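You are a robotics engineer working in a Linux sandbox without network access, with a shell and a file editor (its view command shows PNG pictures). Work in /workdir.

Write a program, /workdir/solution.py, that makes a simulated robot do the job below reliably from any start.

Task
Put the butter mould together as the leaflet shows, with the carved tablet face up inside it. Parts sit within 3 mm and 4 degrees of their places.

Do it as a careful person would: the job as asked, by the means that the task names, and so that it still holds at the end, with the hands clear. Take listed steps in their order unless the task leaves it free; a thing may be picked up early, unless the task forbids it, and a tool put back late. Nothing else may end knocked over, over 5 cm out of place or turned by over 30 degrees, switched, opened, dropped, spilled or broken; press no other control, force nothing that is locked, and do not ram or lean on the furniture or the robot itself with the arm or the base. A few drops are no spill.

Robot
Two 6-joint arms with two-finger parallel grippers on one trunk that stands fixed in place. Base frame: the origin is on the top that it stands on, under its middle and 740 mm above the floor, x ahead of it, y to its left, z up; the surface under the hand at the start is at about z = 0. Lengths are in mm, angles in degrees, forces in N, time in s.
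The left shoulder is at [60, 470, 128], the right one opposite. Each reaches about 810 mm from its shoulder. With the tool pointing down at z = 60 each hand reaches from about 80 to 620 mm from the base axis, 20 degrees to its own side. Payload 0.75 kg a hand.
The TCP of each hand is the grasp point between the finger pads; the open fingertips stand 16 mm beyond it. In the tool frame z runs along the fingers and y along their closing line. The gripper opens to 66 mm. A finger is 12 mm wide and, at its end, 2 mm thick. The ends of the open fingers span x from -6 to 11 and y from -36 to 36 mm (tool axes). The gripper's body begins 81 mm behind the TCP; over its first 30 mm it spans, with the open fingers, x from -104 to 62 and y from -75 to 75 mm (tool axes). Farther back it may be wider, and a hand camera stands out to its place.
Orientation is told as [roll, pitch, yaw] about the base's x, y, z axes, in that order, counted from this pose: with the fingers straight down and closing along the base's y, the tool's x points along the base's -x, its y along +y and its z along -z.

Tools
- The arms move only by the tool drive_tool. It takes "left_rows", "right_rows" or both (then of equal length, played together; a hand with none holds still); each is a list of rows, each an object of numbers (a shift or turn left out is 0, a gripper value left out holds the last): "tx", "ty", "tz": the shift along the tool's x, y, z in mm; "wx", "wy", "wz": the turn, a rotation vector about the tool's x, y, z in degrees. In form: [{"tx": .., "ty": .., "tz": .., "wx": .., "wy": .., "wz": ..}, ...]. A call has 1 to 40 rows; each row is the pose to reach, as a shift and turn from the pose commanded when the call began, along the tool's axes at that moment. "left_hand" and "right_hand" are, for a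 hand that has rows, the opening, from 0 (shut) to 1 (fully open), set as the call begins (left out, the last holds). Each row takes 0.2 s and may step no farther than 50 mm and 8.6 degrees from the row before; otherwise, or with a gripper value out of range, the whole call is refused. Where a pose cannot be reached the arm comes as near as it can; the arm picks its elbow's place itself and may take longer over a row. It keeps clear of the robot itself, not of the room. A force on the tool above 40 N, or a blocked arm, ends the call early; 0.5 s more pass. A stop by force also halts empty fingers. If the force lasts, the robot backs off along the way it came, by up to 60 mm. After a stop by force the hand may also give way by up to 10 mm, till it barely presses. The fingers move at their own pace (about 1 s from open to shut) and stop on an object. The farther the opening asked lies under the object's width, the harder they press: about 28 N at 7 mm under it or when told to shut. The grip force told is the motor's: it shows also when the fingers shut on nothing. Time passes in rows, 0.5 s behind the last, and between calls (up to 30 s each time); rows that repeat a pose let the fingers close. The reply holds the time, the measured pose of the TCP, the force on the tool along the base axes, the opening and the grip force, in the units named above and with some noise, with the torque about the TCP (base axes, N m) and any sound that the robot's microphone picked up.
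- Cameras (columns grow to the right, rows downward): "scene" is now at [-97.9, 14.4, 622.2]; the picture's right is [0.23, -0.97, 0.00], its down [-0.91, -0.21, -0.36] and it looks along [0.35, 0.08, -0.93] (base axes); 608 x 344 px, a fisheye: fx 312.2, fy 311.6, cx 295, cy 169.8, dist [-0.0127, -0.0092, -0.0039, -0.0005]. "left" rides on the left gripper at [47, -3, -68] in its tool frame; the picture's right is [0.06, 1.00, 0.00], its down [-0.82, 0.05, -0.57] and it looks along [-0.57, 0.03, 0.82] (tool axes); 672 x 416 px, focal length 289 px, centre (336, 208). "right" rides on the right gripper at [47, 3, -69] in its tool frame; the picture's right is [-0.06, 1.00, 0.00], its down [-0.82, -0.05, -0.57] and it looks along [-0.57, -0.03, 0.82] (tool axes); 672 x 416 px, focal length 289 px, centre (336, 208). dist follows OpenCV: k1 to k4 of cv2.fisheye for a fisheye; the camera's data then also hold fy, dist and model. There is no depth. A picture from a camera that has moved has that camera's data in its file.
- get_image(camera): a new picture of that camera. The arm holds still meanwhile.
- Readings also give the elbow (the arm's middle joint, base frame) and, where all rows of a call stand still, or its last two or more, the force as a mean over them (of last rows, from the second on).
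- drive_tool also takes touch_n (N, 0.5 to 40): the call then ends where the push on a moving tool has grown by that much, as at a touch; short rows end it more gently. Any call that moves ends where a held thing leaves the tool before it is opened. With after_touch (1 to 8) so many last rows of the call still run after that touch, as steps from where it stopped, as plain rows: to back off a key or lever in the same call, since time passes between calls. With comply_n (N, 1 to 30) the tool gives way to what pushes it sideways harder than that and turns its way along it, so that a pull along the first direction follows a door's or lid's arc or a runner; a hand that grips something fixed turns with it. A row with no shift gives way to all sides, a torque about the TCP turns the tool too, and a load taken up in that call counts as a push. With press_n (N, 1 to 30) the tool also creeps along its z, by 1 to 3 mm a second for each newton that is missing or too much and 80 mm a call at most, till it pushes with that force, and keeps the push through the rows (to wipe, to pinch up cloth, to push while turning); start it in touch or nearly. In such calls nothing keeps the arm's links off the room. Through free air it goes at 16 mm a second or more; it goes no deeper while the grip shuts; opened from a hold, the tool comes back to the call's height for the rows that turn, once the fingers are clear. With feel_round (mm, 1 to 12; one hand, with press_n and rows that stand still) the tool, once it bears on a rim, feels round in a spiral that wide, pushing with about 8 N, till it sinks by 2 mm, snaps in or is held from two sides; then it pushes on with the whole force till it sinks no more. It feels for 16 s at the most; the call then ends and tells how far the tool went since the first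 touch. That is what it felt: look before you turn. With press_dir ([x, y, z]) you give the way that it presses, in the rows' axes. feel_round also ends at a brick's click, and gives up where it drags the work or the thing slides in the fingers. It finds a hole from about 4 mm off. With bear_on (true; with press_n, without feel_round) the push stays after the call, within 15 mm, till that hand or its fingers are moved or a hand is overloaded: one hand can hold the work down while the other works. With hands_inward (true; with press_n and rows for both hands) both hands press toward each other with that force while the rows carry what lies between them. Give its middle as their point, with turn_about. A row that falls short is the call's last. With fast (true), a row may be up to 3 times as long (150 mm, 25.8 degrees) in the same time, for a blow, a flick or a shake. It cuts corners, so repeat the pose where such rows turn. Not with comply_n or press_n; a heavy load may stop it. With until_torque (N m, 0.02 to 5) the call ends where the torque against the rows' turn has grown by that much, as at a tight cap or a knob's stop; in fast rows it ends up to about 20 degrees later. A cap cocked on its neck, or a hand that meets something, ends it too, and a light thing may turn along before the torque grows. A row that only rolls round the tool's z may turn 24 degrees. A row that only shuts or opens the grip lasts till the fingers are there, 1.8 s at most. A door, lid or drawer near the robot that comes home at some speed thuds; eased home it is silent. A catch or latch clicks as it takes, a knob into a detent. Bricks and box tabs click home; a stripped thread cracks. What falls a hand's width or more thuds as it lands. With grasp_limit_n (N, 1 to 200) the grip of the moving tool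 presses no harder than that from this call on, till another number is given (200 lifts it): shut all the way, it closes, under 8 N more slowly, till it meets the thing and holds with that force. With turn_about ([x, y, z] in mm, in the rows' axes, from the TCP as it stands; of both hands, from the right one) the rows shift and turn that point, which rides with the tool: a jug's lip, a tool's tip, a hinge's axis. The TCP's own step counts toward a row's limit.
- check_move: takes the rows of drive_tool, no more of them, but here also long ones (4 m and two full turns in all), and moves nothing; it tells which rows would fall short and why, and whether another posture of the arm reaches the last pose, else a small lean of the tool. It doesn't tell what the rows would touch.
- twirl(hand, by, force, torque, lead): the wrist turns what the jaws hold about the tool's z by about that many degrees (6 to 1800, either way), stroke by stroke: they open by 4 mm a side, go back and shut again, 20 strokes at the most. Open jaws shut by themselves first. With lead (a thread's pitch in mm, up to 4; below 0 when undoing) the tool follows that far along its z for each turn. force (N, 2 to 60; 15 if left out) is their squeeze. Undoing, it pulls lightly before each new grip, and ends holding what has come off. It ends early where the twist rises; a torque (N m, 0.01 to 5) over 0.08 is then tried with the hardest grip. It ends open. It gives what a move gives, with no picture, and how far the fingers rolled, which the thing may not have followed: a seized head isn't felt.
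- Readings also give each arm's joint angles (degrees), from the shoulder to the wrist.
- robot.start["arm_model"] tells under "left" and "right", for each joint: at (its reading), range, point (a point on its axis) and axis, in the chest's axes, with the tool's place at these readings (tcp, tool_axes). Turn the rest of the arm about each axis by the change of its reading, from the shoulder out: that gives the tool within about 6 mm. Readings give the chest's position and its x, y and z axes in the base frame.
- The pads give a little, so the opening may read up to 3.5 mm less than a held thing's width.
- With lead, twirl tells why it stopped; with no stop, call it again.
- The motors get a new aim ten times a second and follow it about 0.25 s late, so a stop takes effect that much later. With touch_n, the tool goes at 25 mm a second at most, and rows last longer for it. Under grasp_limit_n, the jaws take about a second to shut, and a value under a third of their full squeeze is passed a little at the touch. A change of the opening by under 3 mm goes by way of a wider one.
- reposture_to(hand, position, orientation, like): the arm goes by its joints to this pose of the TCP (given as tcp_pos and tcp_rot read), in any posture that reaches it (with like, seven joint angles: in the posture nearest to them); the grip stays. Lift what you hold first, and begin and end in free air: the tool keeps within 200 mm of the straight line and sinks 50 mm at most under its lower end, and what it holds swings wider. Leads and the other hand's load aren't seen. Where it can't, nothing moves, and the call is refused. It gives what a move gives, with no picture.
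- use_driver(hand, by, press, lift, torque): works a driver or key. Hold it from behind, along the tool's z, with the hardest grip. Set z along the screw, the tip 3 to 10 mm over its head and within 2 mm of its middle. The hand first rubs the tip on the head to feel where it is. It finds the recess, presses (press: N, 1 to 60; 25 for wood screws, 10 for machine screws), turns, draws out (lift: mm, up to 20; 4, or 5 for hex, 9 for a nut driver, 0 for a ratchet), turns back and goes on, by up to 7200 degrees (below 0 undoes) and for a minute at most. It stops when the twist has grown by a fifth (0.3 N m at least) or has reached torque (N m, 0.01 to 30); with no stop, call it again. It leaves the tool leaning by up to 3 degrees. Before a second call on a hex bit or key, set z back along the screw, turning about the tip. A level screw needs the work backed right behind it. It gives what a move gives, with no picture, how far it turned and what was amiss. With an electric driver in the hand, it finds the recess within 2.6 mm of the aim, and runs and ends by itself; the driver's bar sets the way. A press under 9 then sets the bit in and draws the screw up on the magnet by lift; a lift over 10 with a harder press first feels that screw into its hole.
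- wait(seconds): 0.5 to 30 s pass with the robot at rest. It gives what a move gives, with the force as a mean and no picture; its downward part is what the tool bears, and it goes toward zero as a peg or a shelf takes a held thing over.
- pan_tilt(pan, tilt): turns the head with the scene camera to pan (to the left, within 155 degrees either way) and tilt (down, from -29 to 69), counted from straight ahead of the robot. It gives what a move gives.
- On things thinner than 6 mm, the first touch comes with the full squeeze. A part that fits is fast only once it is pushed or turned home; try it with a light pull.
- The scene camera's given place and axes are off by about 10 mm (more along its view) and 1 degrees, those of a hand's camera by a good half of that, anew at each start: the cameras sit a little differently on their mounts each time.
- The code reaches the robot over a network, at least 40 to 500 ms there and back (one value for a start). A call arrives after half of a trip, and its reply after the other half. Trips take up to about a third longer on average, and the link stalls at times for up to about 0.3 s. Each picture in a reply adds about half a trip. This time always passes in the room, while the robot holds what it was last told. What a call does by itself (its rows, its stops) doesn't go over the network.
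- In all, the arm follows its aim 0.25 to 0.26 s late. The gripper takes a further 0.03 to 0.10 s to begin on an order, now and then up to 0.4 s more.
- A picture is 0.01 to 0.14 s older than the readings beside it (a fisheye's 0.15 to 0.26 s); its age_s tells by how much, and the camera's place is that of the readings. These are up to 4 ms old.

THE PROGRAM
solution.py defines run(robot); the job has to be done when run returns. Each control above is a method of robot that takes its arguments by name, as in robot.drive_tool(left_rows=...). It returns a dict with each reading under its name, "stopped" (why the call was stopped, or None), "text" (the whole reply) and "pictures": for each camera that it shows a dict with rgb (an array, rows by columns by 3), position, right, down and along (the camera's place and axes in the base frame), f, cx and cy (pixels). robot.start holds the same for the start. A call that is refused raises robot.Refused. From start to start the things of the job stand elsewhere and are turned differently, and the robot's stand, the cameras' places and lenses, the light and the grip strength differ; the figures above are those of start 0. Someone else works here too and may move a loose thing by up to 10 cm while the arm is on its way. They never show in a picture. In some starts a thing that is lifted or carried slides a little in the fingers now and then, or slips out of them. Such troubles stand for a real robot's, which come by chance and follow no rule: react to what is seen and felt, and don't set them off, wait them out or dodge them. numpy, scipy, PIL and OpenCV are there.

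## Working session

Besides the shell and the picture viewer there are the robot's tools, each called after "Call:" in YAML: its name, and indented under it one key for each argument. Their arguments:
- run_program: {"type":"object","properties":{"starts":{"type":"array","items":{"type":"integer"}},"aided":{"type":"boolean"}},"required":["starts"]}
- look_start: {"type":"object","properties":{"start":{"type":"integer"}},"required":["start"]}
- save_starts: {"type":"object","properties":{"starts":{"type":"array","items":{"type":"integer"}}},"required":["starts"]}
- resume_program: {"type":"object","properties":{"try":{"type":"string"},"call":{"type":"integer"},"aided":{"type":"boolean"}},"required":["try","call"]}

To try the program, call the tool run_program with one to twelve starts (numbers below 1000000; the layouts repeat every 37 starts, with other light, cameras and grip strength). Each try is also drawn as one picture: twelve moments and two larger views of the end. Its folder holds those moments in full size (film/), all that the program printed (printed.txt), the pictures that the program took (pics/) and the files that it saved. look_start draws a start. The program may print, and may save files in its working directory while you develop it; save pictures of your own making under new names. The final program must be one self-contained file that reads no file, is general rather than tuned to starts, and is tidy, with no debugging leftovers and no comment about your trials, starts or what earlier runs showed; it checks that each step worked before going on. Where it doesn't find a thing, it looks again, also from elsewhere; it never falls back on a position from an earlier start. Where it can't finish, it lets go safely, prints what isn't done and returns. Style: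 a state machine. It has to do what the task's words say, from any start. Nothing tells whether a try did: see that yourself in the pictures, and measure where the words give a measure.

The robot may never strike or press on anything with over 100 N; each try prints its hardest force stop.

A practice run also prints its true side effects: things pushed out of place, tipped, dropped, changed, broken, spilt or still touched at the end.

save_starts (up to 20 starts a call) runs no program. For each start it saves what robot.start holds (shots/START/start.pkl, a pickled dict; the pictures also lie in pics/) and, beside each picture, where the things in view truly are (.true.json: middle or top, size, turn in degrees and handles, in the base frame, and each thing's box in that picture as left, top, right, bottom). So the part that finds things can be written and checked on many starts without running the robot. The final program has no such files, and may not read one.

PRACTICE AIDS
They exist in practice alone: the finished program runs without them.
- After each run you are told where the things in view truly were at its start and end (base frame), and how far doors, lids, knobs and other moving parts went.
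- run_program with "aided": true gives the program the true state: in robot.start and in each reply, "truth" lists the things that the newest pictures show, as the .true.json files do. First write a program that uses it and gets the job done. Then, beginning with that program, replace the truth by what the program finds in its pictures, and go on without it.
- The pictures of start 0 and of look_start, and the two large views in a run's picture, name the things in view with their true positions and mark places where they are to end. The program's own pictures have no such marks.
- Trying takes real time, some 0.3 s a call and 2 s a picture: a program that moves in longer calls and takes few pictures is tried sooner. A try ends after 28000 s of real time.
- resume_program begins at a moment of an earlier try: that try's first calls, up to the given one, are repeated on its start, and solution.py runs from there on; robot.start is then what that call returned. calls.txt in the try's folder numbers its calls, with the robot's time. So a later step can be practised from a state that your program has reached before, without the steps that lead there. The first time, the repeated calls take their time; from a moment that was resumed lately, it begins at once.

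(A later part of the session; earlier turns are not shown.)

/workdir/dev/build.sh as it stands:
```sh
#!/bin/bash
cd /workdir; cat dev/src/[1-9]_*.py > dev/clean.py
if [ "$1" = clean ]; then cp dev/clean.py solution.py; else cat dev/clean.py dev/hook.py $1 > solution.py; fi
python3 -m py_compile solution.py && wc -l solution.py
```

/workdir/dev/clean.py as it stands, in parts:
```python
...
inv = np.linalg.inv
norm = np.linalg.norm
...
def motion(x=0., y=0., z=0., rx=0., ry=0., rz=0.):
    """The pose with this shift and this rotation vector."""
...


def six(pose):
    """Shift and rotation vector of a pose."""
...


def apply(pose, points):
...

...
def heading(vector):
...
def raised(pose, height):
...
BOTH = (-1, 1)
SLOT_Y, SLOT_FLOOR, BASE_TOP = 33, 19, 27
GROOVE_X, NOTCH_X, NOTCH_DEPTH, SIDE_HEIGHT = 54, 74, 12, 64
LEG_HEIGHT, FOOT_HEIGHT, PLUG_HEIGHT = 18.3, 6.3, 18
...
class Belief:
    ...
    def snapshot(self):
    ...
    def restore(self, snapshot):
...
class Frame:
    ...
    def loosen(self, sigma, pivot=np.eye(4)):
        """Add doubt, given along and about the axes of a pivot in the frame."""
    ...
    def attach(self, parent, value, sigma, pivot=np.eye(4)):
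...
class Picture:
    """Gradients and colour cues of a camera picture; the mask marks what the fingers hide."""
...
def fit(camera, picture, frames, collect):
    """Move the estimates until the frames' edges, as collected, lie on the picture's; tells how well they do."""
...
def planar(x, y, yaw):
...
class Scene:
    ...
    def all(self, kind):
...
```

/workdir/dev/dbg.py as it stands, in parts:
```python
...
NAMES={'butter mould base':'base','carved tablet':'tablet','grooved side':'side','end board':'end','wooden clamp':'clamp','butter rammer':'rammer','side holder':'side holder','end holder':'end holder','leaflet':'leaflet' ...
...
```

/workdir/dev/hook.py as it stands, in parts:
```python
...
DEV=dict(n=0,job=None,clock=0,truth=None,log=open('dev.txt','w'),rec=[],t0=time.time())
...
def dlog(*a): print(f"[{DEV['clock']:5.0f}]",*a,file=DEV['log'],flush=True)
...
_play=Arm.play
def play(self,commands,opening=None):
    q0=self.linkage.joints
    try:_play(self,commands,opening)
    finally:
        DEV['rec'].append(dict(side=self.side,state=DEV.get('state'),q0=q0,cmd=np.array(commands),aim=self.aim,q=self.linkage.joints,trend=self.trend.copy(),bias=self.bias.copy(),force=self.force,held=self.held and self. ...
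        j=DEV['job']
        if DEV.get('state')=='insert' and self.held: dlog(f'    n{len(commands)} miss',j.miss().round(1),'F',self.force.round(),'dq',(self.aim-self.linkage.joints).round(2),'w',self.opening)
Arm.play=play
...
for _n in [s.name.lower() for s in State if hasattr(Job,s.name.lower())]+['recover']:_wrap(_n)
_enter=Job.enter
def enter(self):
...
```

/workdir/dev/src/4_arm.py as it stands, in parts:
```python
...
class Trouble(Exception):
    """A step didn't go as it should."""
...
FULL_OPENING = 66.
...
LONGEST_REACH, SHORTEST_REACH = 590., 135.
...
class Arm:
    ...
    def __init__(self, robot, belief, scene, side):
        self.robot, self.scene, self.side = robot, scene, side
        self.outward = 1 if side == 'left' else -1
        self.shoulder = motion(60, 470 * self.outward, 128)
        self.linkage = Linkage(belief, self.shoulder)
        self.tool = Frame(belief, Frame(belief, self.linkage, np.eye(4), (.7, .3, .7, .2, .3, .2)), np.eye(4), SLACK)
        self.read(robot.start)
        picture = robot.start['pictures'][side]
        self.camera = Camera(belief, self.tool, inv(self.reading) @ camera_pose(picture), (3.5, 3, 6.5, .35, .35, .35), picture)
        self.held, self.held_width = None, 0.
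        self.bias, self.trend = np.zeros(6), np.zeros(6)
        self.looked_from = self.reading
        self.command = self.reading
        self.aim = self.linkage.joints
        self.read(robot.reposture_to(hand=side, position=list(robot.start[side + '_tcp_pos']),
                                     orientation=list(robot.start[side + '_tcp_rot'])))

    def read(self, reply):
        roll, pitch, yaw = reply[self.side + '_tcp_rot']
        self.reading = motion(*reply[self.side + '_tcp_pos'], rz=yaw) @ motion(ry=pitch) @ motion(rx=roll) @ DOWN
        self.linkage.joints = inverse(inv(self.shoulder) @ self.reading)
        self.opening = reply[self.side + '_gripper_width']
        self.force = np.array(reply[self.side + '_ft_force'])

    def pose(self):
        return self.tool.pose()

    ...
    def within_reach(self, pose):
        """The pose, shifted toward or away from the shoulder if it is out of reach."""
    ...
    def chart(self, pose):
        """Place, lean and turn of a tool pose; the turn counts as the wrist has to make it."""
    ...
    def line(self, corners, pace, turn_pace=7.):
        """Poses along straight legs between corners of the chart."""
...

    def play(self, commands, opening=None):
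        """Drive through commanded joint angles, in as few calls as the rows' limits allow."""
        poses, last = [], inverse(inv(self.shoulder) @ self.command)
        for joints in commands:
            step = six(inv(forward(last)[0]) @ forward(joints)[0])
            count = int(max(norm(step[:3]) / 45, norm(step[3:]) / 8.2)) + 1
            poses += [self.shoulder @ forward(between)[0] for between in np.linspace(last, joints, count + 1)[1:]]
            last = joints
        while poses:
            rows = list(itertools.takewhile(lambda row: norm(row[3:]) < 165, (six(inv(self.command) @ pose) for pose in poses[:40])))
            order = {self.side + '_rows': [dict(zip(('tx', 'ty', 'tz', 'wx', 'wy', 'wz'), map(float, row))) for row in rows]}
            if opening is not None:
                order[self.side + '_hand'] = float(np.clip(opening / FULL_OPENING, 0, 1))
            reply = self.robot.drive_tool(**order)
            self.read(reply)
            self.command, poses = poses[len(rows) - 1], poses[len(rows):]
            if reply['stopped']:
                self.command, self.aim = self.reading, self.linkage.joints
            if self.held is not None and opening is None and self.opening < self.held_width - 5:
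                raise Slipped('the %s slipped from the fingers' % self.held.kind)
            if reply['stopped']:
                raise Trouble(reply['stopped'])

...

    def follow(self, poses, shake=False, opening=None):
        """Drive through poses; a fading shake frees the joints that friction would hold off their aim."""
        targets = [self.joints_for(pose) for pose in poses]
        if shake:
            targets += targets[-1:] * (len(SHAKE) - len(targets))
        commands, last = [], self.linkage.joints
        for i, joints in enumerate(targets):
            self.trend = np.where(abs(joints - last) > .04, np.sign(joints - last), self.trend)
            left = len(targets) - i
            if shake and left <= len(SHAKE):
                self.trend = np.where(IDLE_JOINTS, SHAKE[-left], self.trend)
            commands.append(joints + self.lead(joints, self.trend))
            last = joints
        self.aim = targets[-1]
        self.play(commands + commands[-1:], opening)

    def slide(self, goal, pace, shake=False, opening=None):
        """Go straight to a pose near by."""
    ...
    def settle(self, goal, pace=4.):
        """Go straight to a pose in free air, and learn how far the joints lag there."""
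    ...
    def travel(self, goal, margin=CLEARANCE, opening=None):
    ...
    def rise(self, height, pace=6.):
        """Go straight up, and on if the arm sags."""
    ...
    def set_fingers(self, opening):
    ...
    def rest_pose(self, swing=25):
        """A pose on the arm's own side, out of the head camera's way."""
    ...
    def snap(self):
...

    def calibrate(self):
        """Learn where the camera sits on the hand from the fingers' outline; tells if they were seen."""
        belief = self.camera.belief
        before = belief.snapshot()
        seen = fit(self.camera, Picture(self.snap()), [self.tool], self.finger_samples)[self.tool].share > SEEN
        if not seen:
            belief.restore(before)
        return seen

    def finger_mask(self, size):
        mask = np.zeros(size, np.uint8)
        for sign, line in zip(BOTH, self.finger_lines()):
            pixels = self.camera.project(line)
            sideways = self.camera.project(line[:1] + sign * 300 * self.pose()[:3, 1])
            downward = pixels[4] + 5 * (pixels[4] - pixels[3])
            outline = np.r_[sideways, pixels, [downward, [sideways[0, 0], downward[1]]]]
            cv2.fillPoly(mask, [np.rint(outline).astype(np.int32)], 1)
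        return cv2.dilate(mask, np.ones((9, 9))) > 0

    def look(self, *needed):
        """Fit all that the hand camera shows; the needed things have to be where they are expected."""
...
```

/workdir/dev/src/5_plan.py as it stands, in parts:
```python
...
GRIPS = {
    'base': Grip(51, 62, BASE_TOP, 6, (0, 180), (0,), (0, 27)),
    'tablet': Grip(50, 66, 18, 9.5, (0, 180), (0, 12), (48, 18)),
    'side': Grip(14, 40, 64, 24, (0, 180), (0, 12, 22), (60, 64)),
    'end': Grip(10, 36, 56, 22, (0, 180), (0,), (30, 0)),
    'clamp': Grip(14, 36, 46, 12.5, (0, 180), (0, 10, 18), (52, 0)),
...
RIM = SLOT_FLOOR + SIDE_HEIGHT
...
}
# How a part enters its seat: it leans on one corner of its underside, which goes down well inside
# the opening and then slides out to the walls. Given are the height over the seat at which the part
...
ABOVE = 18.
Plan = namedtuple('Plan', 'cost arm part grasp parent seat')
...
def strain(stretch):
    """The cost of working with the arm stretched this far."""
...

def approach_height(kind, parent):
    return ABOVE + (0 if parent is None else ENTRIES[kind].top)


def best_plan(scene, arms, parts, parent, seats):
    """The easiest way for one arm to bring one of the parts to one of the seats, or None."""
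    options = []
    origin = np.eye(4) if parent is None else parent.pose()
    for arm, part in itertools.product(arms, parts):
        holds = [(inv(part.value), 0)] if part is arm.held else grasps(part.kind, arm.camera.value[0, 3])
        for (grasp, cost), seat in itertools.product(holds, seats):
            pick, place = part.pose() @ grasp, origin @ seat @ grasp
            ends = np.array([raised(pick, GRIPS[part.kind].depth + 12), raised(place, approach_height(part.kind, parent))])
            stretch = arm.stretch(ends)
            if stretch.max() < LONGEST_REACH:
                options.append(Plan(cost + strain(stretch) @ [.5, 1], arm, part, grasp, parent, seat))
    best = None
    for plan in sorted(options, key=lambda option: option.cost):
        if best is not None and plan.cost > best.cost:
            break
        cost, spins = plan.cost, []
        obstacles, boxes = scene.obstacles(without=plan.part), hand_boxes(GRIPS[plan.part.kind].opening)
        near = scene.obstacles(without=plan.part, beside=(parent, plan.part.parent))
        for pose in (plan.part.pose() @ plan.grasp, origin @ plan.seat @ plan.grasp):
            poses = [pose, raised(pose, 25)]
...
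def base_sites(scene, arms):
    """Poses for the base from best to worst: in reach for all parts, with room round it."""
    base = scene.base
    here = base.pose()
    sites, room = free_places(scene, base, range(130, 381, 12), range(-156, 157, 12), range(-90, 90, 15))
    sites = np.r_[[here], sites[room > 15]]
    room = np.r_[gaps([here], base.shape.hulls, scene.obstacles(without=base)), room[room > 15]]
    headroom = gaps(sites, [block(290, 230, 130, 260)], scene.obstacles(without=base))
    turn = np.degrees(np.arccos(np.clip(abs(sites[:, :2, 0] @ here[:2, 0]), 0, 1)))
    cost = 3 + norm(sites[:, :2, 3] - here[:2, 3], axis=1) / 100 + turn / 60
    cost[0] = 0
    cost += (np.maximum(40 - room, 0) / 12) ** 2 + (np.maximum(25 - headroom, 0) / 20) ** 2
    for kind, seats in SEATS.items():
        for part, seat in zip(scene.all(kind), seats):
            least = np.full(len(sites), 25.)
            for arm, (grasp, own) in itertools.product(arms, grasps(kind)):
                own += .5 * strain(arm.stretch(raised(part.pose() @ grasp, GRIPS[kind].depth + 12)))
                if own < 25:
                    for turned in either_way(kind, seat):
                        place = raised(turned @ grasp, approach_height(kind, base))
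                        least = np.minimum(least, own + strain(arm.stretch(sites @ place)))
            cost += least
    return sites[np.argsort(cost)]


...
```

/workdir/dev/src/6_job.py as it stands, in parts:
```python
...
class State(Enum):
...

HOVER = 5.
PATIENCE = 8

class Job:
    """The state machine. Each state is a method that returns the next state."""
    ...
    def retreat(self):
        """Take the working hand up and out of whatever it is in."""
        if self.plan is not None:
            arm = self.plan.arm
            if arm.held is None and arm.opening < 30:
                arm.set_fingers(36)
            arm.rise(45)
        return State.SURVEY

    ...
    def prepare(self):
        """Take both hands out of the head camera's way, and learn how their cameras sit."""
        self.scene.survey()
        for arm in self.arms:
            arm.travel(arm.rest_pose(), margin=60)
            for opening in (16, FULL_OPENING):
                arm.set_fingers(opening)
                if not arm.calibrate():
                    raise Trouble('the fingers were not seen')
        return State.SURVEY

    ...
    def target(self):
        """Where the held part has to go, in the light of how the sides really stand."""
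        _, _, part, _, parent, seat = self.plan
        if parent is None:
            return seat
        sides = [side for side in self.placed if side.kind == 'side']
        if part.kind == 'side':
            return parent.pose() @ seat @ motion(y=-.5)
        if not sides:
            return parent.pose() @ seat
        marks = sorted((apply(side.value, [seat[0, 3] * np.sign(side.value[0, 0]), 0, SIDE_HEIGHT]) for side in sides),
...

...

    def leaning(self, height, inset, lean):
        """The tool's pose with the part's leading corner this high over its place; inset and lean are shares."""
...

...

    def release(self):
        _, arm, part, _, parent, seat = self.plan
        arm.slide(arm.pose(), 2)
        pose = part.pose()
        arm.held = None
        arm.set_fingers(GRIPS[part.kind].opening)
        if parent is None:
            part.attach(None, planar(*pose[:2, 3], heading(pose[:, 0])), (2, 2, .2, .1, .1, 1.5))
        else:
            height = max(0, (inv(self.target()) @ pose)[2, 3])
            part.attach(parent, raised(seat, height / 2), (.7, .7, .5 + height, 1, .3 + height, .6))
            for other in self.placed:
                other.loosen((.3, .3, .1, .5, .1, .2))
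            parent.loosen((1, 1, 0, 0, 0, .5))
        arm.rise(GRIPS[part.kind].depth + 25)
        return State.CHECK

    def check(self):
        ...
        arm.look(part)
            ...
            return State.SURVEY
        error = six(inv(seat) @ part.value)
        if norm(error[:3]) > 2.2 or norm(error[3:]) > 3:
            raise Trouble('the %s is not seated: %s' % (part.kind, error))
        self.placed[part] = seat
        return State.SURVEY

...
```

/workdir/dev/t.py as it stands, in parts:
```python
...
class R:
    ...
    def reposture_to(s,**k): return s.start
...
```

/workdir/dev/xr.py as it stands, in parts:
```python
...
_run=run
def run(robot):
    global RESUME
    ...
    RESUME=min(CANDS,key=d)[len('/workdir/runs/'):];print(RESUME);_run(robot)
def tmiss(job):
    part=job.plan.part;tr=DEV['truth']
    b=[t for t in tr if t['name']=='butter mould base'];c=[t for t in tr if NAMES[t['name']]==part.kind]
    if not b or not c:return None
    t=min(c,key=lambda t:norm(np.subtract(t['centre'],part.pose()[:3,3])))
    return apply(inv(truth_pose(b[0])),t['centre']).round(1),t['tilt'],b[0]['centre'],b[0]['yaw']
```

```bash
cd /workdir; cp -r dev/src dev/src_013; python3 - <<'E'
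def sub(p,a,b,new):
    s=open(p).read();i=s.index(a);j=s.index(b,i) if b else i+len(a);open(p,'w').write(s[:i]+new+s[j:])
A='dev/src/4_arm.py';P='dev/src/5_plan.py';J='dev/src/6_job.py'
sub(A,"        self.command = self.reading\n        self.aim","    def read","""        self.anchor()

    def anchor(self):
        \"\"\"Make the measured pose the commanded one.\"\"\"
        self.command, self.aim = self.reading, self.linkage.joints
        self.read(self.robot.reposture_to(hand=self.side, **self.posture))

""")
sub(A,"        self.force = np.array(reply[self.side + '_ft_force'])\n",None,"""        self.force = np.array(reply[self.side + '_ft_force'])
        self.posture = {name: list(reply[self.side + key])
                        for name, key in (('position', '_tcp_pos'), ('orientation', '_tcp_rot'), ('like', '_joint angles'))}
""")
sub(A,"    def play(self, commands, opening=None):",None,"    def play(self, commands, opening=None, push=None):")
sub(A,"            reply = self.robot.drive_tool(**order)",None,"""            if push is not None:
                order.update(press_n=push, press_dir=list(map(float, -self.command[2, :3])))
            reply = self.robot.drive_tool(**order)""")
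sub(A,"    def follow(self, poses, shake=False, opening=None):",None,"    def follow(self, poses, shake=False, opening=None, push=None):")
sub(A,"        self.play(commands + commands[-1:], opening)\n",None,'''        self.play(commands + commands[-1:], opening, push)

    def press(self, poses, push):
        """Drive through poses while the tool sinks as far as this push takes it."""
        try:
            self.follow(poses, push=push)
        finally:
            self.anchor()
''')
sub(A,"    def calibrate(self):","    def finger_mask",'''    def calibrate(self):
        """Learn where the camera sits on the hand from the fingers' outline at two openings."""
        before = self.camera.belief.snapshot()
        for opening in (FULL_OPENING, 16):
            self.set_fingers(opening)
            if fit(self.camera, Picture(self.snap()), [self.tool], self.finger_samples)[self.tool].share < .65:
                self.camera.belief.restore(before)
                return
        self.calibrated = True

''')
sub(A,"        self.held, self.held_width = None, 0.\n",None,"        self.held, self.held_width = None, 0.\n        self.calibrated = False\n")
sub(P,"# How a part enters its seat","ORDER =",'''# How a part enters its seat. It leans on one corner of its underside, which comes down well inside
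# the opening and then slides to one wall and to the other under a light push. Given are the heights
# over the seat at which the part first meets anything and at which it meets the rim, that corner,
# the lean about the part's length and width, the corner's way down and its way along the rim
# (counted toward the walls), and how far outward from the mould's middle the part is to end.
Entry = namedtuple('Entry', 'top rim corner lean approach sweep outward')
ENTRIES = {
    'tablet': Entry(FOOT_HEIGHT, FOOT_HEIGHT, (35, 15, 0), (6, 2.5),
                    [(-4, -3.5, 11), (-4, -3.5, 6)], [(-4, 4), (4, 3)], 0),
    'side': Entry(20, BASE_TOP - SLOT_FLOOR, (92, 7, 0), (6, 1.5),
                  [(-4, -3, 24), (-4, -3, 8)], [(-4, 4), (4, 1)], 1.5),
    'end': Entry(RIM - BASE_TOP, RIM - BASE_TOP, (30.5, 5, 0), (9, 4),
                 [(-1.7, -2.5, 61), (-1.7, -2.5, 56)], [(-1.7, 3.5), (5, 1.5)], 1.5),
    'clamp': Entry(NOTCH_DEPTH + LEG_HEIGHT, NOTCH_DEPTH, (33, 7, LEG_HEIGHT), (6, 4),
                   [(4, -3, 36), (4, -3, 27.5), (-1, -3, 27), (0, -3, 22), (0, -3, 12)], [(0, 4.5)], 0),
    'rammer': Entry(PLUG_HEIGHT, PLUG_HEIGHT, (48, 25, 0), (4, 2.5),
                    [(-3, -3, 23), (-3, -3, 18)], [(-3, 4), (4, 3)], 0),
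}
''')
sub(P,"def approach_height","def best_plan",'''def inward(seat):
    """Which way along a seat's y the middle of the mould lies; 0 for a seat in the middle."""
    return -np.sign(np.round(seat[:2, 3] @ seat[:2, 1]))


def leading_corners(seat):
    """The corners on which a part may lean. Walls are swept inward, so that the sides don't tip."""
    return [(x, y) for x in BOTH for y in BOTH if y * inward(seat) >= 0]


def leaning(kind, corner, x, y, height, share=1.):
    """A part's pose from its seat, with its leading corner shifted like this and a share of the lean."""
    entry, (sx, sy) = ENTRIES[kind], corner
    pivot = np.multiply(entry.corner, [sx, sy, 1])
    roll, pitch = np.multiply(entry.lean, share)
    return motion(*pivot + [sx * x, sy * y, height], rx=-sy * roll, ry=sx * pitch) @ motion(*-pivot)


def hovers(kind, parent, seat):
    """The poses from which a part can be lowered into a seat."""
    if parent is None:
        return np.array([raised(seat, ABOVE)])
    x, y, height = ENTRIES[kind].approach[0]
    return np.array([seat @ leaning(kind, corner, x, y, height + 6) for corner in leading_corners(seat)])


''')
sub(P,"        for (grasp, cost), seat in itertools.product(holds, seats):","            if stretch.max()",'''        for seat in seats:
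            above = origin @ hovers(part.kind, parent, seat)
            for grasp, cost in holds:
                pick = raised(part.pose() @ grasp, GRIPS[part.kind].depth + 12)
                stretch = np.array([0 if part is arm.held else arm.stretch(pick), arm.stretch(above @ grasp).min()])
''')
sub(P,"            if stretch.max() <","    best = None","""                if stretch.max() < LONGEST_REACH:
                    options.append(Plan(cost + strain(stretch) @ [.5, 1], arm, part, grasp, parent, seat))
""")
sub(P,"                        place = raised(turned @ grasp, approach_height(kind, base))\n",None,"                        place = hovers(kind, base, turned).mean(0) @ grasp\n")
sub(J,"        for arm in self.arms:\n            arm.travel(arm.rest_pose(), margin=60)","        return State.SURVEY",'''        for arm, swing in itertools.product(self.arms, (25, -10, 60)):
            if not arm.calibrated:
                arm.travel(arm.rest_pose(swing), margin=60)
                arm.calibrate()
        if not all(arm.calibrated for arm in self.arms):
            raise Trouble('the fingers were not seen')
''')
sub(J,"        if part.kind == 'side':\n            return parent.pose() @ seat @ motion(y=-.5)\n        if not sides:",None,"        if part.kind == 'side' or not sides:")
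sub(J,"    def leaning(self, height","    def release(self)",'''    def tool_leaning(self, corner, *place):
        return self.target() @ leaning(self.plan.part.kind, corner, *place) @ inv(self.plan.part.value)

    def heights(self):
        """How high the corners of the part's underside are over their places."""
        part = self.plan.part
        x, y, z = ENTRIES[part.kind].corner
        return apply(inv(self.target()) @ part.pose(), [(sx * x, sy * y, z) for sx in BOTH for sy in BOTH])[:, 2] - z

    def seated(self):
        return self.heights().max() < min(5, ENTRIES[self.plan.part.kind].rim / 2) and norm(self.miss()[:2]) < 3.5

    def insert(self):
        """Lower the part; where it stays on a rim, lift it, look and aim again."""
        _, arm, part, _, parent, seat = self.plan
        if parent is None:
            self.push_home(4)
            return State.RELEASE
        entry = ENTRIES[part.kind]
        stretch = {corner: arm.stretch(self.tool_leaning(corner, *entry.approach[0])) for corner in leading_corners(seat)}
        corners = [corner for corner in sorted(stretch, key=stretch.get) if stretch[corner] < LONGEST_REACH]
        for corner in itertools.islice(itertools.cycle(corners), 6):
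            if self.enter(corner):
                return State.RELEASE
            self.lift_out()
        raise Trouble('the %s does not go in' % part.kind)

    def lift_out(self):
        self.plan.arm.rise(max(8, ENTRIES[self.plan.part.kind].top + 12 - self.heights().min()))

    def enter(self, corner):
        """One try at a seat; tells if the part went all the way in."""
        _, arm, part, _, _, _ = self.plan
        entry = ENTRIES[part.kind]
        self.aim(corner)
        arm.follow(arm.line([arm.chart(arm.pose())] + [arm.chart(self.tool_leaning(corner, *place)) for place in entry.approach[1:]], 2))
        *start, height = entry.approach[-1]
        way = [arm.chart(self.tool_leaning(corner, *place, height)) for place in [start] + entry.sweep]
        rest = [arm.chart(self.tool_leaning(corner, 1, 1, height, 0))]
        arm.press(arm.line(way[:1] + [way[0] + 1e-3], 1) * 6 + arm.line(way, .7) + arm.line(way[-1:] + rest, 1, 1.2), 2.5)
        self.push_home(4)
        self.look_in_touch()
        for _ in range(2):
            if not self.seated() and self.heights().min() < entry.rim - 3:
                self.push_home(4, wiggle=4)
                self.look_in_touch()
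        return self.seated()

    def aim(self, corner):
        """Hold the part leaning over its seat, corrected by pictures."""
        _, arm, part, grasp, parent, _ = self.plan
        x, y, height = ENTRIES[part.kind].approach[0]
        if norm(self.miss()[:2]) > 10:
            arm.slide(arm.within_reach(self.tool_leaning(corner, x, y, height + 15)), 10)
        for _ in range(4):
            arm.settle(self.tool_leaning(corner, x, y, height), 2.)
            part.loosen((.2, .05, .2, .1, .3, .1), grasp @ motion(z=6))
            arm.look(part, parent)
            miss = six(inv(self.tool_leaning(corner, x, y, height) @ part.value) @ part.pose())
            if norm(miss[:2]) < 1.2 and norm(miss[3:]) < 1 and miss[2] > -3:
                return
            arm.rise(6)
        arm.settle(self.tool_leaning(corner, x, y, height), 2.)

    def push_home(self, push, wiggle=0):
        """Hold the part square over its place and push it down till it sinks no more."""
        _, arm, part, _, parent, seat = self.plan
        outward = 0 if parent is None else -inward(seat) * ENTRIES[part.kind].outward
        shifts = [(0, 0)] if not wiggle else [(-1, 0), (1, 0), (0, 0), (0, -1), (0, 1), (0, 0)]
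        for _ in range(5):
            height = self.miss()[2]
            way = [arm.chart(self.target() @ motion(x * wiggle, y * wiggle + outward, height) @ inv(part.value)) for x, y in shifts]
            poses = arm.line([arm.chart(arm.pose())] + way, 1, 1)
            arm.press(poses + poses[-1:] * int(np.clip(height / 2.5, 4, 20)), push)
            shifts = [(0, 0)]
            if height - self.miss()[2] < 1.5 or self.miss()[2] < 0:
                break

    def look_in_touch(self):
        _, arm, part, grasp, parent, _ = self.plan
        part.loosen((1, .1, 1, .3, 2.5, .3), grasp @ motion(z=6))
        parent.loosen((1.5, 1.5, 0, 0, 0, .7))
        for other in self.placed:
            other.loosen((.3, .3, .1, .8 if other.kind == 'side' else .2, .1, .2))
        arm.look(part, parent)

''')
sub(J,"        arm.slide(arm.pose(), 2)\n        pose","        arm.rise(GRIPS",'''        pose = part.pose()
        arm.held = None
        arm.set_fingers(GRIPS[part.kind].opening)
        if parent is None:
            part.attach(None, planar(*pose[:2, 3], heading(pose[:, 0])), (2, 2, .2, .1, .1, 1.5))
        else:
            part.attach(parent, seat @ motion(*six(inv(seat) @ inv(parent.pose()) @ pose) / 2), (1, 1, 1.5, 1.5, 1, .6))
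            for other in self.placed:
                other.loosen((.3, .3, .1, .8 if other.kind == 'side' else .2, .1, .2))
            parent.loosen((1, 1, 0, 0, 0, .5))
''')
sub(J,"        error = six(inv(seat) @ part.value)","        self.placed[part] = seat",'''        if not self.seated():
            raise Trouble('the %s is not seated' % part.kind)
        flat = six(inv(seat) @ part.value) * [1, 1, 0, 0, 0, 1]
        part.attach(parent, seat @ motion(*np.clip(flat, -1, 1)), (.5, .5, .2, .4, .1, .3))
''')
sub(J,"HOVER = 5.\n",None,"")
H='dev/hook.py'
sub(H,"def play(self,commands,opening=None):",None,"def play(self,commands,opening=None,push=None):")
sub(H,"_play(self,commands,opening)",None,"_play(self,commands,opening,push)")
sub(H,"dlog(f'    n{len(commands)} miss'",None,"dlog(f'    n{len(commands)} P{push} miss'")
sub(H,"_enter=Job.enter","def run(robot)",'''def tmiss(job):
    part=job.plan.part;tr=DEV['truth'] or []
    b=[t for t in tr if t['name']=='butter mould base'];c=[t for t in tr if NAMES[t['name']]==part.kind]
    if not b or not c:return None
    t=min(c,key=lambda t:norm(np.subtract(t['centre'],part.pose()[:3,3])))
    return t['centre'][2]-dict(tablet=30,side=51,end=55,clamp=76,rammer=97,base=0)[part.kind],t['tilt']
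_enter=Job.enter
def enter(self,corner):
    DEV['touch']=0;ok=_enter(self,corner);p=self.plan
    dlog('  ENTER',p.part.kind,ok,'looks',DEV['touch'],'true',tmiss(self),self.miss().round(1),'hand',six(p.part.value@p.grasp).round(1),corner);return ok
Job.enter=enter
_touch=Job.look_in_touch
def touch(self):
    _touch(self);DEV['touch']+=1;dlog('   touch',self.miss().round(1),self.heights().round(1),'true',tmiss(self))
Job.look_in_touch=touch
''')
s=open('dev/xr.py').read();open('dev/xr.py','w').write(s[:s.index('def tmiss')])
E
cat > dev/x2.py <<'E'
_enter2=Job.enter
TR={}
def enter(self,corner):
    ok=_enter2(self,corner);n=TR[self.plan.part]=TR.get(self.plan.part,0)+1
    return ok and n>=2
Job.enter=enter
E
dev/build.sh dev/x2.py; free -m; du -sh runs; df -h . | tail -1
```

```text
1684 solution.py
               total        used        free      shared  buff/cache   available
Mem:            3987         279        3805          13          51        3707
Swap:              0           0           0
864M	runs
/dev/vda        252G  2.4G   79G   3% /
```

```bash
cd /workdir; python3 - <<'E'
p='dev/src/6_job.py';s=open(p).read()
s=s.replace("""        arm.press(arm.line(way[:1] + [way[0] + 1e-3], 1) * 6 + arm.line(way, .7) + arm.line(way[-1:] + rest, 1, 1.2), 2.5)""","""        touch_down = [self.tool_leaning(corner, *start, height)] * 6
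        arm.press(touch_down + arm.line(way, .7) + arm.line(way[-1:] + rest, 1, 1.2), 2.5)""")
open(p,'w').write(s)
E
dev/build.sh dev/x2.py
```

```text
1685 solution.py
```

Call:
run_program:
  starts: [3,6,7,8,10,11]
  aided: true

```text
start 3: the program ran to its end; ended at 118 s after 60 calls; force stops 0; side effects: none; picture: runs/017_start3/film.png
truly, at the start (base frame, mm): butter mould base middle [136.0, -249.0, 14.0], turned 88.0 degrees; carved tablet middle [139.0, 35.0, 9.0], turned 135.0 degrees; grooved side middle [174.0, 230.0, 38.0], turned -74.0 degrees; end board middle [340.0, 238.0, 34.0], turned -55.0 degrees; wooden clamp middle [296.0, -275.0, 23.0], turned 86.0 degrees; grooved side middle [227.0, 246.0, 38.0], turned -74.0 degrees; end board middle [395.0, 159.0, 34.0], turned -55.0 degrees; wooden clamp middle [216.0, -476.0, 23.0], turned 16.0 degrees; butter rammer middle [309.0, -138.0, 32.0], turned -11.0 degrees; end holder middle [368.0, 198.0, 8.0], turned -55.0 degrees; side holder middle [200.0, 238.0, 8.0], turned -74.0 degrees; leaflet middle [598.0, -103.0, 133.0], turned -91.0 degrees
truly, at the end (base frame, mm): butter mould base middle [333.0, 12.0, 14.0], turned 164.0 degrees; carved tablet middle [139.0, 35.0, 9.0], turned 135.0 degrees; grooved side middle [174.0, 230.0, 38.0], turned -74.0 degrees; end board middle [340.0, 238.0, 34.0], turned -55.0 degrees; wooden clamp middle [296.0, -275.0, 23.0], turned 86.0 degrees; grooved side middle [227.0, 246.0, 38.0], turned -74.0 degrees; end board middle [395.0, 159.0, 34.0], turned -55.0 degrees; wooden clamp middle [216.0, -476.0, 23.0], turned 16.0 degrees; butter rammer middle [309.0, -138.0, 32.0], turned -11.0 degrees
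72s INSPECT tablet there is no clear way for the left arm
80s INSPECT tablet there is no clear way for the left arm
87s INSPECT tablet there is no clear way for the left arm
93s INSPECT tablet there is no clear way for the left arm
99s INSPECT tablet there is no clear way for the left arm
105s INSPECT tablet there is no clear way for the left arm
112s INSPECT tablet there is no clear way for the left arm
117s INSPECT tablet there is no clear way for the left arm
Not done: tablet, side, side, end, end, clamp, clamp, rammer - there is no clear way for the left arm
cpu 30 real 155

start 6: the program ran to its end; ended at 1144 s after 440 calls; force stops 0; side effects: none; picture: runs/017_start6/film.png
truly, at the start (base frame, mm): butter mould base middle [221.0, -11.0, 14.0], turned -115.0 degrees; carved tablet middle [189.0, -218.0, 9.0], turned 2.0 degrees; grooved side middle [188.0, 310.0, 38.0], turned -101.0 degrees; end board middle [426.0, 347.0, 34.0], turned -99.0 degrees; wooden clamp middle [297.0, -351.0, 23.0], turned 63.0 degrees; grooved side middle [243.0, 298.0, 38.0], turned -101.0 degrees; end board middle [411.0, 252.0, 34.0], turned -99.0 degrees; wooden clamp middle [345.0, -480.0, 23.0], turned -10.0 degrees; butter rammer middle [410.0, -31.0, 32.0], turned 145.0 degrees; end holder middle [418.0, 300.0, 8.0], turned -99.0 degrees; side holder middle [216.0, 304.0, 8.0], turned -101.0 degrees; leaflet middle [618.0, 101.0, 133.0], turned -89.0 degrees
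truly, at the end (base frame, mm): butter mould base middle [223.0, -14.0, 14.0], turned -114.0 degrees; carved tablet middle [223.0, -14.0, 30.0], turned 66.0 degrees; grooved side middle [254.0, -27.0, 51.0], turned 66.0 degrees; end board middle [246.0, 36.0, 55.0], turned 156.0 degrees; wooden clamp middle [254.0, 54.0, 76.0], turned 66.0 degrees; grooved side middle [193.0, 0.0, 51.0], turned -114.0 degrees; end board middle [201.0, -63.0, 55.0], turned 156.0 degrees; wooden clamp middle [193.0, -81.0, 76.0], turned 66.0 degrees; butter rammer middle [224.0, -12.0, 97.0], turned -114.0 degrees; side holder middle [215.0, 305.0, 8.0], turned -101.0 degrees; end holder middle [417.0, 300.0, 8.0], turned -99.0 degrees
1109s CHECK rammer there is no clear way for the right arm
1112s SURVEY rammer there is no clear way for the right arm
1117s SURVEY rammer there is no clear way for the right arm
1121s SURVEY rammer there is no clear way for the right arm
1126s SURVEY rammer there is no clear way for the right arm
1130s SURVEY rammer there is no clear way for the right arm
1136s SURVEY rammer there is no clear way for the right arm
1144s SURVEY rammer there is no clear way for the right arm
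Not done: rammer - there is no clear way for the right arm
cpu 198 real 1911

start 7: the program ran to its end; ended at 116 s after 55 calls; force stops 0; side effects: none; picture: runs/017_start7/film.png
truly, at the start (base frame, mm): butter mould base middle [226.0, -44.0, 14.0], turned -145.0 degrees; carved tablet middle [225.0, -429.0, 9.0], turned -91.0 degrees; grooved side middle [151.0, 226.0, 38.0], turned -87.0 degrees; end board middle [402.0, 296.0, 34.0], turned -89.0 degrees; wooden clamp middle [376.0, -499.0, 23.0], turned -28.0 degrees; grooved side middle [207.0, 229.0, 38.0], turned -87.0 degrees; end board middle [405.0, 200.0, 34.0], turned -89.0 degrees; wooden clamp middle [319.0, -241.0, 23.0], turned 99.0 degrees; butter rammer middle [457.0, -302.0, 32.0], turned -99.0 degrees; leaflet middle [591.0, 10.0, 133.0], turned -96.0 degrees; end holder middle [404.0, 248.0, 8.0], turned -89.0 degrees; side holder middle [179.0, 228.0, 8.0], turned -87.0 degrees
truly, at the end (base frame, mm): butter mould base middle [210.0, -9.0, 14.0], turned 180.0 degrees; carved tablet middle [159.0, -454.0, 9.0], turned -92.0 degrees; grooved side middle [151.0, 226.0, 38.0], turned -87.0 degrees; end board middle [402.0, 296.0, 34.0], turned -89.0 degrees; wooden clamp middle [376.0, -499.0, 23.0], turned -28.0 degrees; grooved side middle [207.0, 229.0, 38.0], turned -87.0 degrees; end board middle [405.0, 200.0, 34.0], turned -89.0 degrees; wooden clamp middle [319.0, -241.0, 23.0], turned 99.0 degrees; butter rammer middle [457.0, -302.0, 32.0], turned -99.0 degrees; end holder middle [404.0, 248.0, 8.0], turned -89.0 degrees
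78s GRASP tablet missing tablet
86s CHOOSE None no arm can bring the tablet to the base
86s CHOOSE None no arm can bring the tablet to the base
86s CHOOSE None no arm can bring the tablet to the base
86s CHOOSE None no arm can bring the tablet to the base
86s CHOOSE None no arm can bring the tablet to the base
86s CHOOSE None no arm can bring the tablet to the base
86s CHOOSE None no arm can bring the tablet to the base
Not done: tablet, side, side, end, end, clamp, clamp, rammer - no arm can bring the tablet to the base
cpu 46 real 174

start 8: the program ran to its end; ended at 894 s after 344 calls; force stops 0; side effects: none; picture: runs/017_start8/film.png
truly, at the start (base frame, mm): butter mould base middle [160.0, -140.0, 14.0], turned -113.0 degrees; carved tablet middle [162.0, 82.0, 9.0], turned -105.0 degrees; grooved side middle [266.0, 308.0, 38.0], turned -88.0 degrees; end board middle [460.0, 246.0, 34.0], turned -93.0 degrees; wooden clamp middle [412.0, -57.0, 23.0], turned 151.0 degrees; grooved side middle [322.0, 310.0, 38.0], turned -88.0 degrees; end board middle [455.0, 150.0, 34.0], turned -93.0 degrees; wooden clamp middle [258.0, -539.0, 23.0], turned -14.0 degrees; butter rammer middle [383.0, -426.0, 32.0], turned 75.0 degrees; end holder middle [457.0, 198.0, 8.0], turned -93.0 degrees; leaflet middle [632.0, -11.0, 133.0], turned -86.0 degrees; side holder middle [294.0, 309.0, 8.0], turned -88.0 degrees
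truly, at the end (base frame, mm): butter mould base middle [248.0, -45.0, 14.0], turned -121.0 degrees; carved tablet middle [247.0, -45.0, 30.0], turned -121.0 degrees; grooved side middle [220.0, -27.0, 51.0], turned -121.0 degrees; end board middle [305.0, 614.0, 5.0], turned 45.0 degrees; wooden clamp middle [412.0, -57.0, 23.0], turned 151.0 degrees; grooved side middle [276.0, -62.0, 51.0], turned 59.0 degrees; end board middle [455.0, 151.0, 34.0], turned -93.0 degrees; wooden clamp middle [258.0, -539.0, 23.0], turned -14.0 degrees; butter rammer middle [383.0, -426.0, 32.0], turned 75.0 degrees; side holder middle [292.0, 310.0, 8.0], turned -88.0 degrees; end holder middle [458.0, 198.0, 8.0], turned -93.0 degrees
736s INSERT end missing base
761s CARRY end missing base
786s CARRY end missing base
799s SURVEY end the end slipped from the fingers
823s SURVEY end not found: end
847s SURVEY end not found: end
870s SURVEY end not found: end
894s SURVEY end not found: end
Not done: end, end, clamp, clamp, rammer - not found: end
cpu 125 real 1363

start 10: the program ran to its end; ended at 836 s after 329 calls; force stops 0; side effects: bm end0 is still touched; bm end0 does not stay where it was left; picture: runs/017_start10/film.png
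truly, at the start (base frame, mm): butter mould base middle [337.0, 46.0, 14.0], turned 178.0 degrees; carved tablet middle [158.0, -320.0, 9.0], turned 144.0 degrees; grooved side middle [166.0, 332.0, 38.0], turned -104.0 degrees; end board middle [465.0, 385.0, 34.0], turned -94.0 degrees; wooden clamp middle [186.0, -148.0, 23.0], turned -55.0 degrees; grooved side middle [220.0, 318.0, 38.0], turned -104.0 degrees; end board middle [457.0, 289.0, 34.0], turned -94.0 degrees; wooden clamp middle [395.0, -241.0, 23.0], turned 85.0 degrees; butter rammer middle [356.0, -135.0, 32.0], turned 142.0 degrees; end holder middle [461.0, 337.0, 8.0], turned -94.0 degrees; side holder middle [193.0, 325.0, 8.0], turned -104.0 degrees; leaflet middle [615.0, 85.0, 133.0], turned -92.0 degrees
truly, at the end (base frame, mm): butter mould base middle [224.0, 14.0, 14.0], turned 175.0 degrees; carved tablet middle [225.0, 14.0, 30.0], turned 175.0 degrees; grooved side middle [214.0, -93.0, 7.0], turned 1.0 degrees; end board middle [171.0, 18.0, 128.0], turned -94.0 degrees; wooden clamp middle [184.0, -156.0, 23.0], turned -62.0 degrees; grooved side middle [227.0, 50.0, 51.0], turned 175.0 degrees; end board middle [318.0, -4.0, 32.0], turned -99.0 degrees; wooden clamp middle [395.0, -241.0, 23.0], turned 85.0 degrees; butter rammer middle [356.0, -136.0, 32.0], turned 143.0 degrees; side holder middle [192.0, 326.0, 8.0], turned -104.0 degrees; leaflet middle [615.0, 85.0, 133.0], turned -92.0 degrees
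552s CHECK end missing end
569s INSPECT end missing end
616s GRASP end the fingers did not close on the end
660s GRASP end the fingers did not get round the end
775s INSERT end missing base
796s CARRY end missing base
815s CARRY end missing base
836s CARRY end missing base
Not done: end, end, clamp, clamp, rammer - <<run_path>.Body object at 0x7ff44170c440>
cpu 156 real 1247

start 11: the program ran to its end; ended at 1122 s after 442 calls; force stops 0; side effects: bm rammer is still touched; picture: runs/017_start11/film.png
truly, at the start (base frame, mm): butter mould base middle [309.0, -63.0, 14.0], turned -131.0 degrees; carved tablet middle [218.0, -399.0, 9.0], turned -141.0 degrees; grooved side middle [63.0, 184.0, 38.0], turned -52.0 degrees; end board middle [323.0, 314.0, 34.0], turned -119.0 degrees; wooden clamp middle [371.0, -296.0, 23.0], turned -25.0 degrees; grooved side middle [107.0, 219.0, 38.0], turned -52.0 degrees; end board middle [276.0, 230.0, 34.0], turned -119.0 degrees; wooden clamp middle [388.0, -465.0, 23.0], turned 121.0 degrees; butter rammer middle [-2.0, -137.0, 32.0], turned 122.0 degrees; end holder middle [299.0, 272.0, 8.0], turned -119.0 degrees; side holder middle [85.0, 201.0, 8.0], turned -52.0 degrees; leaflet middle [576.0, -126.0, 133.0], turned -87.0 degrees
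truly, at the end (base frame, mm): butter mould base middle [213.0, -12.0, 14.0], turned 180.0 degrees; carved tablet middle [213.0, -12.0, 30.0], turned 180.0 degrees; grooved side middle [213.0, 21.0, 51.0], turned 180.0 degrees; end board middle [267.0, -12.0, 55.0], turned -90.0 degrees; wooden clamp middle [138.0, -11.0, 76.0], turned 0.0 degrees; grooved side middle [213.0, -45.0, 51.0], turned 0.0 degrees; end board middle [158.0, -12.0, 55.0], turned -90.0 degrees; wooden clamp middle [286.0, -12.0, 76.0], turned 180.0 degrees; butter rammer middle [213.0, 14.0, 131.0], turned 0.0 degrees; side holder middle [85.0, 204.0, 8.0], turned -52.0 degrees; end holder middle [299.0, 273.0, 8.0], turned -119.0 degrees; leaflet middle [576.0, -126.0, 133.0], turned -87.0 degrees
989s INSERT rammer missing rammer
1008s CARRY rammer missing base
1027s CARRY rammer missing base
1045s CARRY rammer missing base
1064s CARRY rammer missing base
1083s CARRY rammer missing base
1102s CARRY rammer missing base
1121s CARRY rammer missing base
Not done: rammer - <<run_path>.Body object at 0x7eff6930c440>
cpu 213 real 1900
```

```bash
cd /workdir; for s in 6 8 10 11; do echo == $s; grep ENTER runs/017_start$s/dev.txt | sed 's/  */ /g;s/ENTER //' | cut -c1-150; done
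```

```text
== 6
[ 88] tablet True looks 1 true (0.0, 0) [ 0.4 0.4 0.4 -0. -0.3 -0. ] hand [ 0.1 -0.1 -0.4 -0.1 0.6 0. ] (-1, -1)
[ 110] tablet True looks 1 true (0.0, 0) [ 0.3 -0.4 0.4 -0. -0.3 -0.1] hand [ 0.3 -0.2 -0.6 -0.4 -0. -0.1] (-1, 1)
[ 181] side True looks 1 true (0.0, 0) [ 0. 0.3 -0.3 0.3 -0.3 0. ] hand [ 0.8 0.1 -0.1 0.4 -0.1 -0. ] (-1, 1)
[ 205] side True looks 1 true (0.0, 1) [-0.3 -0.6 -0.3 1. -0.3 -0. ] hand [ 1. 0. -0.5 0.2 0. -0.3] (1, 1)
[ 287] side True looks 1 true (0.0, 1) [-0.3 -1.3 0.3 0.8 -0.6 -0.2] hand [ 0.8 -0.1 -0.1 -0.5 -1.1 -0. ] (1, 1)
[ 311] side True looks 1 true (0.0, 1) [-0.1 -0.8 0.3 0.7 -0.6 -0.2] hand [ 0.8 -0.2 -0.5 -1. -1.8 0. ] (-1, 1)
[ 378] end True looks 1 true (0.0, 1) [ 0.7 -0.6 0.3 -0.5 1. -0.5] hand [ 0.1 0. 2.6 0.1 -3.7 -0.1] (-1, -1)
[ 423] end True looks 1 true (0.0, 0) [ 0.1 -0.7 0.8 -0.7 -2.2 -0.5] hand [ 0.1 0.1 1.7 0.1 -2.2 -0.1] (1, -1)
[ 505] end True looks 2 true (0.0, 0) [ 0.6 -0.1 -0.3 -0.2 -1.4 -0.4] hand [ 1.2 -0. -0.9 -0.3 -4.3 -0.1] (-1, 1)
[ 554] end True looks 2 true (0.0, 0) [ 1.1 0.2 0.6 0.2 -2.3 -0.5] hand [ 1.9 -0.2 -2.7 -0.4 -2.2 -0.2] (1, 1)
[ 633] clamp True looks 1 true (0.0, 1) [-1. -0.1 -0.9 -0.7 0.2 -0. ] hand [ 0.1 -0.5 0.5 -0.5 0.9 0.1] (-1, -1)
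[ 659] clamp True looks 1 true (0.0, 1) [-0.3 -1.6 -0.8 -1.1 0. -0.2] hand [ 0.2 -0.5 0.3 -0.5 0.6 0. ] (1, -1)
[ 742] clamp True looks 2 true (1.0, 2) [-1.4 -0.1 -0.1 -0.2 0.9 -0.5] hand [ -0.1 -0.4 -1.5 -0.1 -12.7 0.2] (-1, 1)
[ 776] clamp True looks 1 true (0.0, 0) [-1.4 -0.5 -1. -0.1 -1. -0.4] hand [ 0.3 -0.3 -1.7 -0.2 -12.1 0.2] (1, 1)
[ 907] rammer False looks 3 true (14.0, 24) [ 1.7 -6.9 26. -0.7 -3.5 0. ] hand [ 1.1 -1.7 -18.1 -4.7 -14. -0.5] (1, 1)
[ 990] rammer False looks 3 true (2.0, 2) [ 1.1 3.3 5.7 -0.4 -0.1 -0.2] hand [ 10.8 -0.6 -8.5 -5.2 -30.3 2.2] (1, -1)
[ 1053] rammer False looks 3 true (12.0, 20) [-2.4 0. 19.2 -0.4 1.5 -0.1] hand [ 6.8 1.1 -17.4 3.1 -34.8 1.2] (-1, 1)
[ 1100] rammer True looks 1 true (0.0, 0) [-1.1 -0.3 0.4 -0.2 0.4 0.2] hand [ 9.2 0.3 -9.2 0.2 -54.5 2.8] (-1, -1)
== 8
[ 134] tablet True looks 1 true (0.0, 0) [-1.3 -0.5 -0.1 0.1 0.1 -0.1] hand [ 0.2 0.2 -0.4 0.6 -0.4 -0.1] (1, 1)
[ 156] tablet True looks 1 true (0.0, 0) [-1.4 -0.6 -0. 0. 0.1 -0.1] hand [ 0.2 0.2 -0.5 0.7 -0.3 -0.2] (-1, 1)
[ 228] side True looks 1 true (0.0, 2) [ 1.2 -1.1 -0.8 1. -0.5 -0.1] hand [ 0.2 0. 1.2 1.1 0.1 -0.2] (-1, 1)
[ 252] side True looks 1 true (0.0, 2) [ 1. -1.2 -0.6 1. -0.3 -0. ] hand [ 0.2 -0. 0.9 1.2 0.3 -0.4] (1, 1)
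[ 333] side True looks 1 true (0.0, 0) [-1.1 -1.1 0.7 -0.2 -0.3 -0. ] hand [-1.1 -0. -1. -0.4 0.3 0.1] (1, 1)
[ 366] side True looks 1 true (0.0, 0) [-0.9 -0.6 0.6 0.1 -0.1 0. ] hand [-1.2 0. -0.9 0. 0.3 -0.4] (-1, 1)
[ 454] end True looks 1 true (0.0, 1) [-0.4 -0.4 -1.6 0.1 0.7 -1. ] hand [-1.7 0.5 9.2 -0.5 -2.8 1. ] (-1, -1)
[ 527] end False looks 3 true (51.0, 12) [ 2.6 -1.1 43.3 -0.3 -0.2 -0.2] hand [ -3.5 0.6 13.5 -0.4 -12.2 1.1] (1, -1)
[ 592] end False looks 3 true (50.0, 13) [ 1.7 -1.5 42. -0.6 -1.4 -0.3] hand [ -4. 0.6 14. -0.5 -10.2 1. ] (-1, -1)
[ 665] end False looks 3 true (51.0, 12) [ 1.4 -1.4 41.5 -0.5 -1.6 -0.3] hand [-4.8 0.6 14.8 -0.6 -7. 1. ] (1, -1)
[ 730] end False looks 3 true (51.0, 11) [ 0.9 -1. 42.3 -0.2 -1. -0.3] hand [-5.2 0.7 15.1 -0.6 -4.2 1. ] (-1, -1)
== 10
[ 128] tablet True looks 1 true (0.0, 0) [-0.3 0.1 0.4 -0. 0.4 0. ] hand [ 0.8 0.1 -1.7 0.4 -0.3 -0.1] (1, 1)
[ 149] tablet True looks 1 true (0.0, 0) [-0.2 -0.6 0.7 0.2 0.8 0. ] hand [ 1.1 0.1 -1.9 0.4 -1. -0. ] (-1, 1)
[ 216] side True looks 1 true (0.0, 2) [ 1.1 -1.5 -0.6 0.7 -0.2 0. ] hand [-0.6 -0. 1.4 0.5 1.5 -0.3] (1, 1)
[ 241] side True looks 1 true (0.0, 1) [ 0.4 -1.2 -0.7 0.5 -0.3 0. ] hand [-0.7 -0.1 0.9 0.5 1.1 -0.3] (-1, 1)
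[ 331] side True looks 1 true (0.0, 2) [ 1.3 -1.8 -0.9 0.4 -1.5 -0.2] hand [-0.5 -0.3 2.2 0.6 1.2 0.3] (-1, 1)
[ 355] side True looks 1 true (0.0, 2) [ 1.2 -1.2 -1. 0.5 -1.4 -0.1] hand [ 0. -0.3 1.9 0.2 -0.3 0.2] (1, 1)
[ 462] end True looks 3 true (4.0, 8) [ 1.3 -0.8 -7. -0.2 1.7 -0.3] hand [ 3.3 0.1 6.8 0.1 -8.7 -0.2] (1, 1)
[ 541] end True looks 2 true (13.0, 17) [-2.4 -2.2 -2.6 -0.4 0.2 -0.1] hand [ 3.9 0.2 18.9 -0.3 -5.7 -1.1] (-1, 1)
[ 726] end True looks 1 true (0.0, 1) [ 0.3 -0.8 -0.1 -0.4 0.1 -0. ] hand [-1.1 -0. -1.8 0.2 0.5 -0.2] (1, -1)
== 11
[ 109] tablet True looks 1 true (0.0, 0) [ 1.3 0.5 -0.2 0. -0.3 -0.1] hand [-0. -0.1 0. 0. -0.6 -0.1] (-1, -1)
[ 134] tablet True looks 1 true (0.0, 0) [ 0.7 0.6 -0.2 -0. -0.2 -0.1] hand [-0. -0.1 -0.1 0.1 -1. -0. ] (1, -1)
[ 199] side True looks 1 true (0.0, 0) [ 1.3 -0.2 -0.6 0.5 -0.1 0. ] hand [-1.1 -0.1 -0.1 -0.7 -1. 0. ] (-1, 1)
[ 223] side True looks 1 true (0.0, 0) [ 2. -0.2 -0.7 0.5 -0.2 -0. ] hand [-1.1 -0.1 -0.2 -0.9 -0.9 0.1] (1, 1)
[ 305] side True looks 1 true (0.0, 1) [ 0.6 -0.9 -0.3 0.5 -0.2 0.2] hand [-0.6 0. -0.3 0.6 -0.4 -0.5] (1, 1)
[ 341] side True looks 1 true (0.0, 2) [-0. -1.1 0. 0.8 -0.2 0.3] hand [-0.6 -0.1 -0.4 0.7 -0.6 -0.7] (-1, 1)
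[ 409] end True looks 1 true (0.0, 0) [-1.1 0.3 -0.9 0.5 0. -1.2] hand [ 0.2 -0. -0.8 -0.2 -0.7 0.2] (1, -1)
[ 443] end True looks 1 true (1.0, 1) [-1.1 -0.6 0.3 -0.3 1.3 -0.6] hand [ 0.4 0.1 -1.2 0.1 -0.5 0. ] (-1, -1)
[ 519] end True looks 1 true (0.0, 0) [ 0.4 0.3 1.2 0.1 0.3 -0.1] hand [ 0.5 0.1 -0.7 0.1 1. 0.2] (1, 1)
[ 558] end True looks 1 true (0.0, 0) [ 0.4 0.2 1. 0.1 -0.1 -0. ] hand [ 0.6 0.1 -1.1 0.2 1.2 0.2] (-1, 1)
[ 640] clamp True looks 2 true (0.0, 1) [ 2.3 0.3 -1.4 -0.1 0.5 0. ] hand [ -1.1 -0.1 0.2 0.2 -10.1 0. ] (-1, 1)
[ 705] clamp True looks 2 true (0.0, 1) [ 0.3 -0.5 -2.9 -0.3 3. 0.2] hand [-1.9 -0. 1.7 0.2 -8.7 0.4] (1, 1)
[ 767] clamp True looks 1 true (0.0, 0) [ 0.9 0.3 -0.6 0.1 -0. -0.1] hand [ 0.6 -0.1 -0.2 -0.2 -0.8 -0. ] (-1, -1)
[ 789] clamp True looks 1 true (0.0, 0) [ 1.3 0.1 -0.8 0.2 -0. -0.5] hand [ 0.6 -0.1 -0.3 -0.4 -0.9 -0. ] (1, -1)
[ 926] rammer False looks 3 true (13.0, 22) [ 0.5 -8.6 24.1 -0.1 0.5 -0.3] hand [ -0.2 -0.3 -15.7 -0.4 34. -0.2] (1, 1)
[ 981] rammer False looks 1 true (15.0, 37) [-1.7 1.2 24.8 2.2 -0.8 -1.3] hand [ 4.8 -0.5 -18. -2.7 23.4 0.1] (-1, 1)
```

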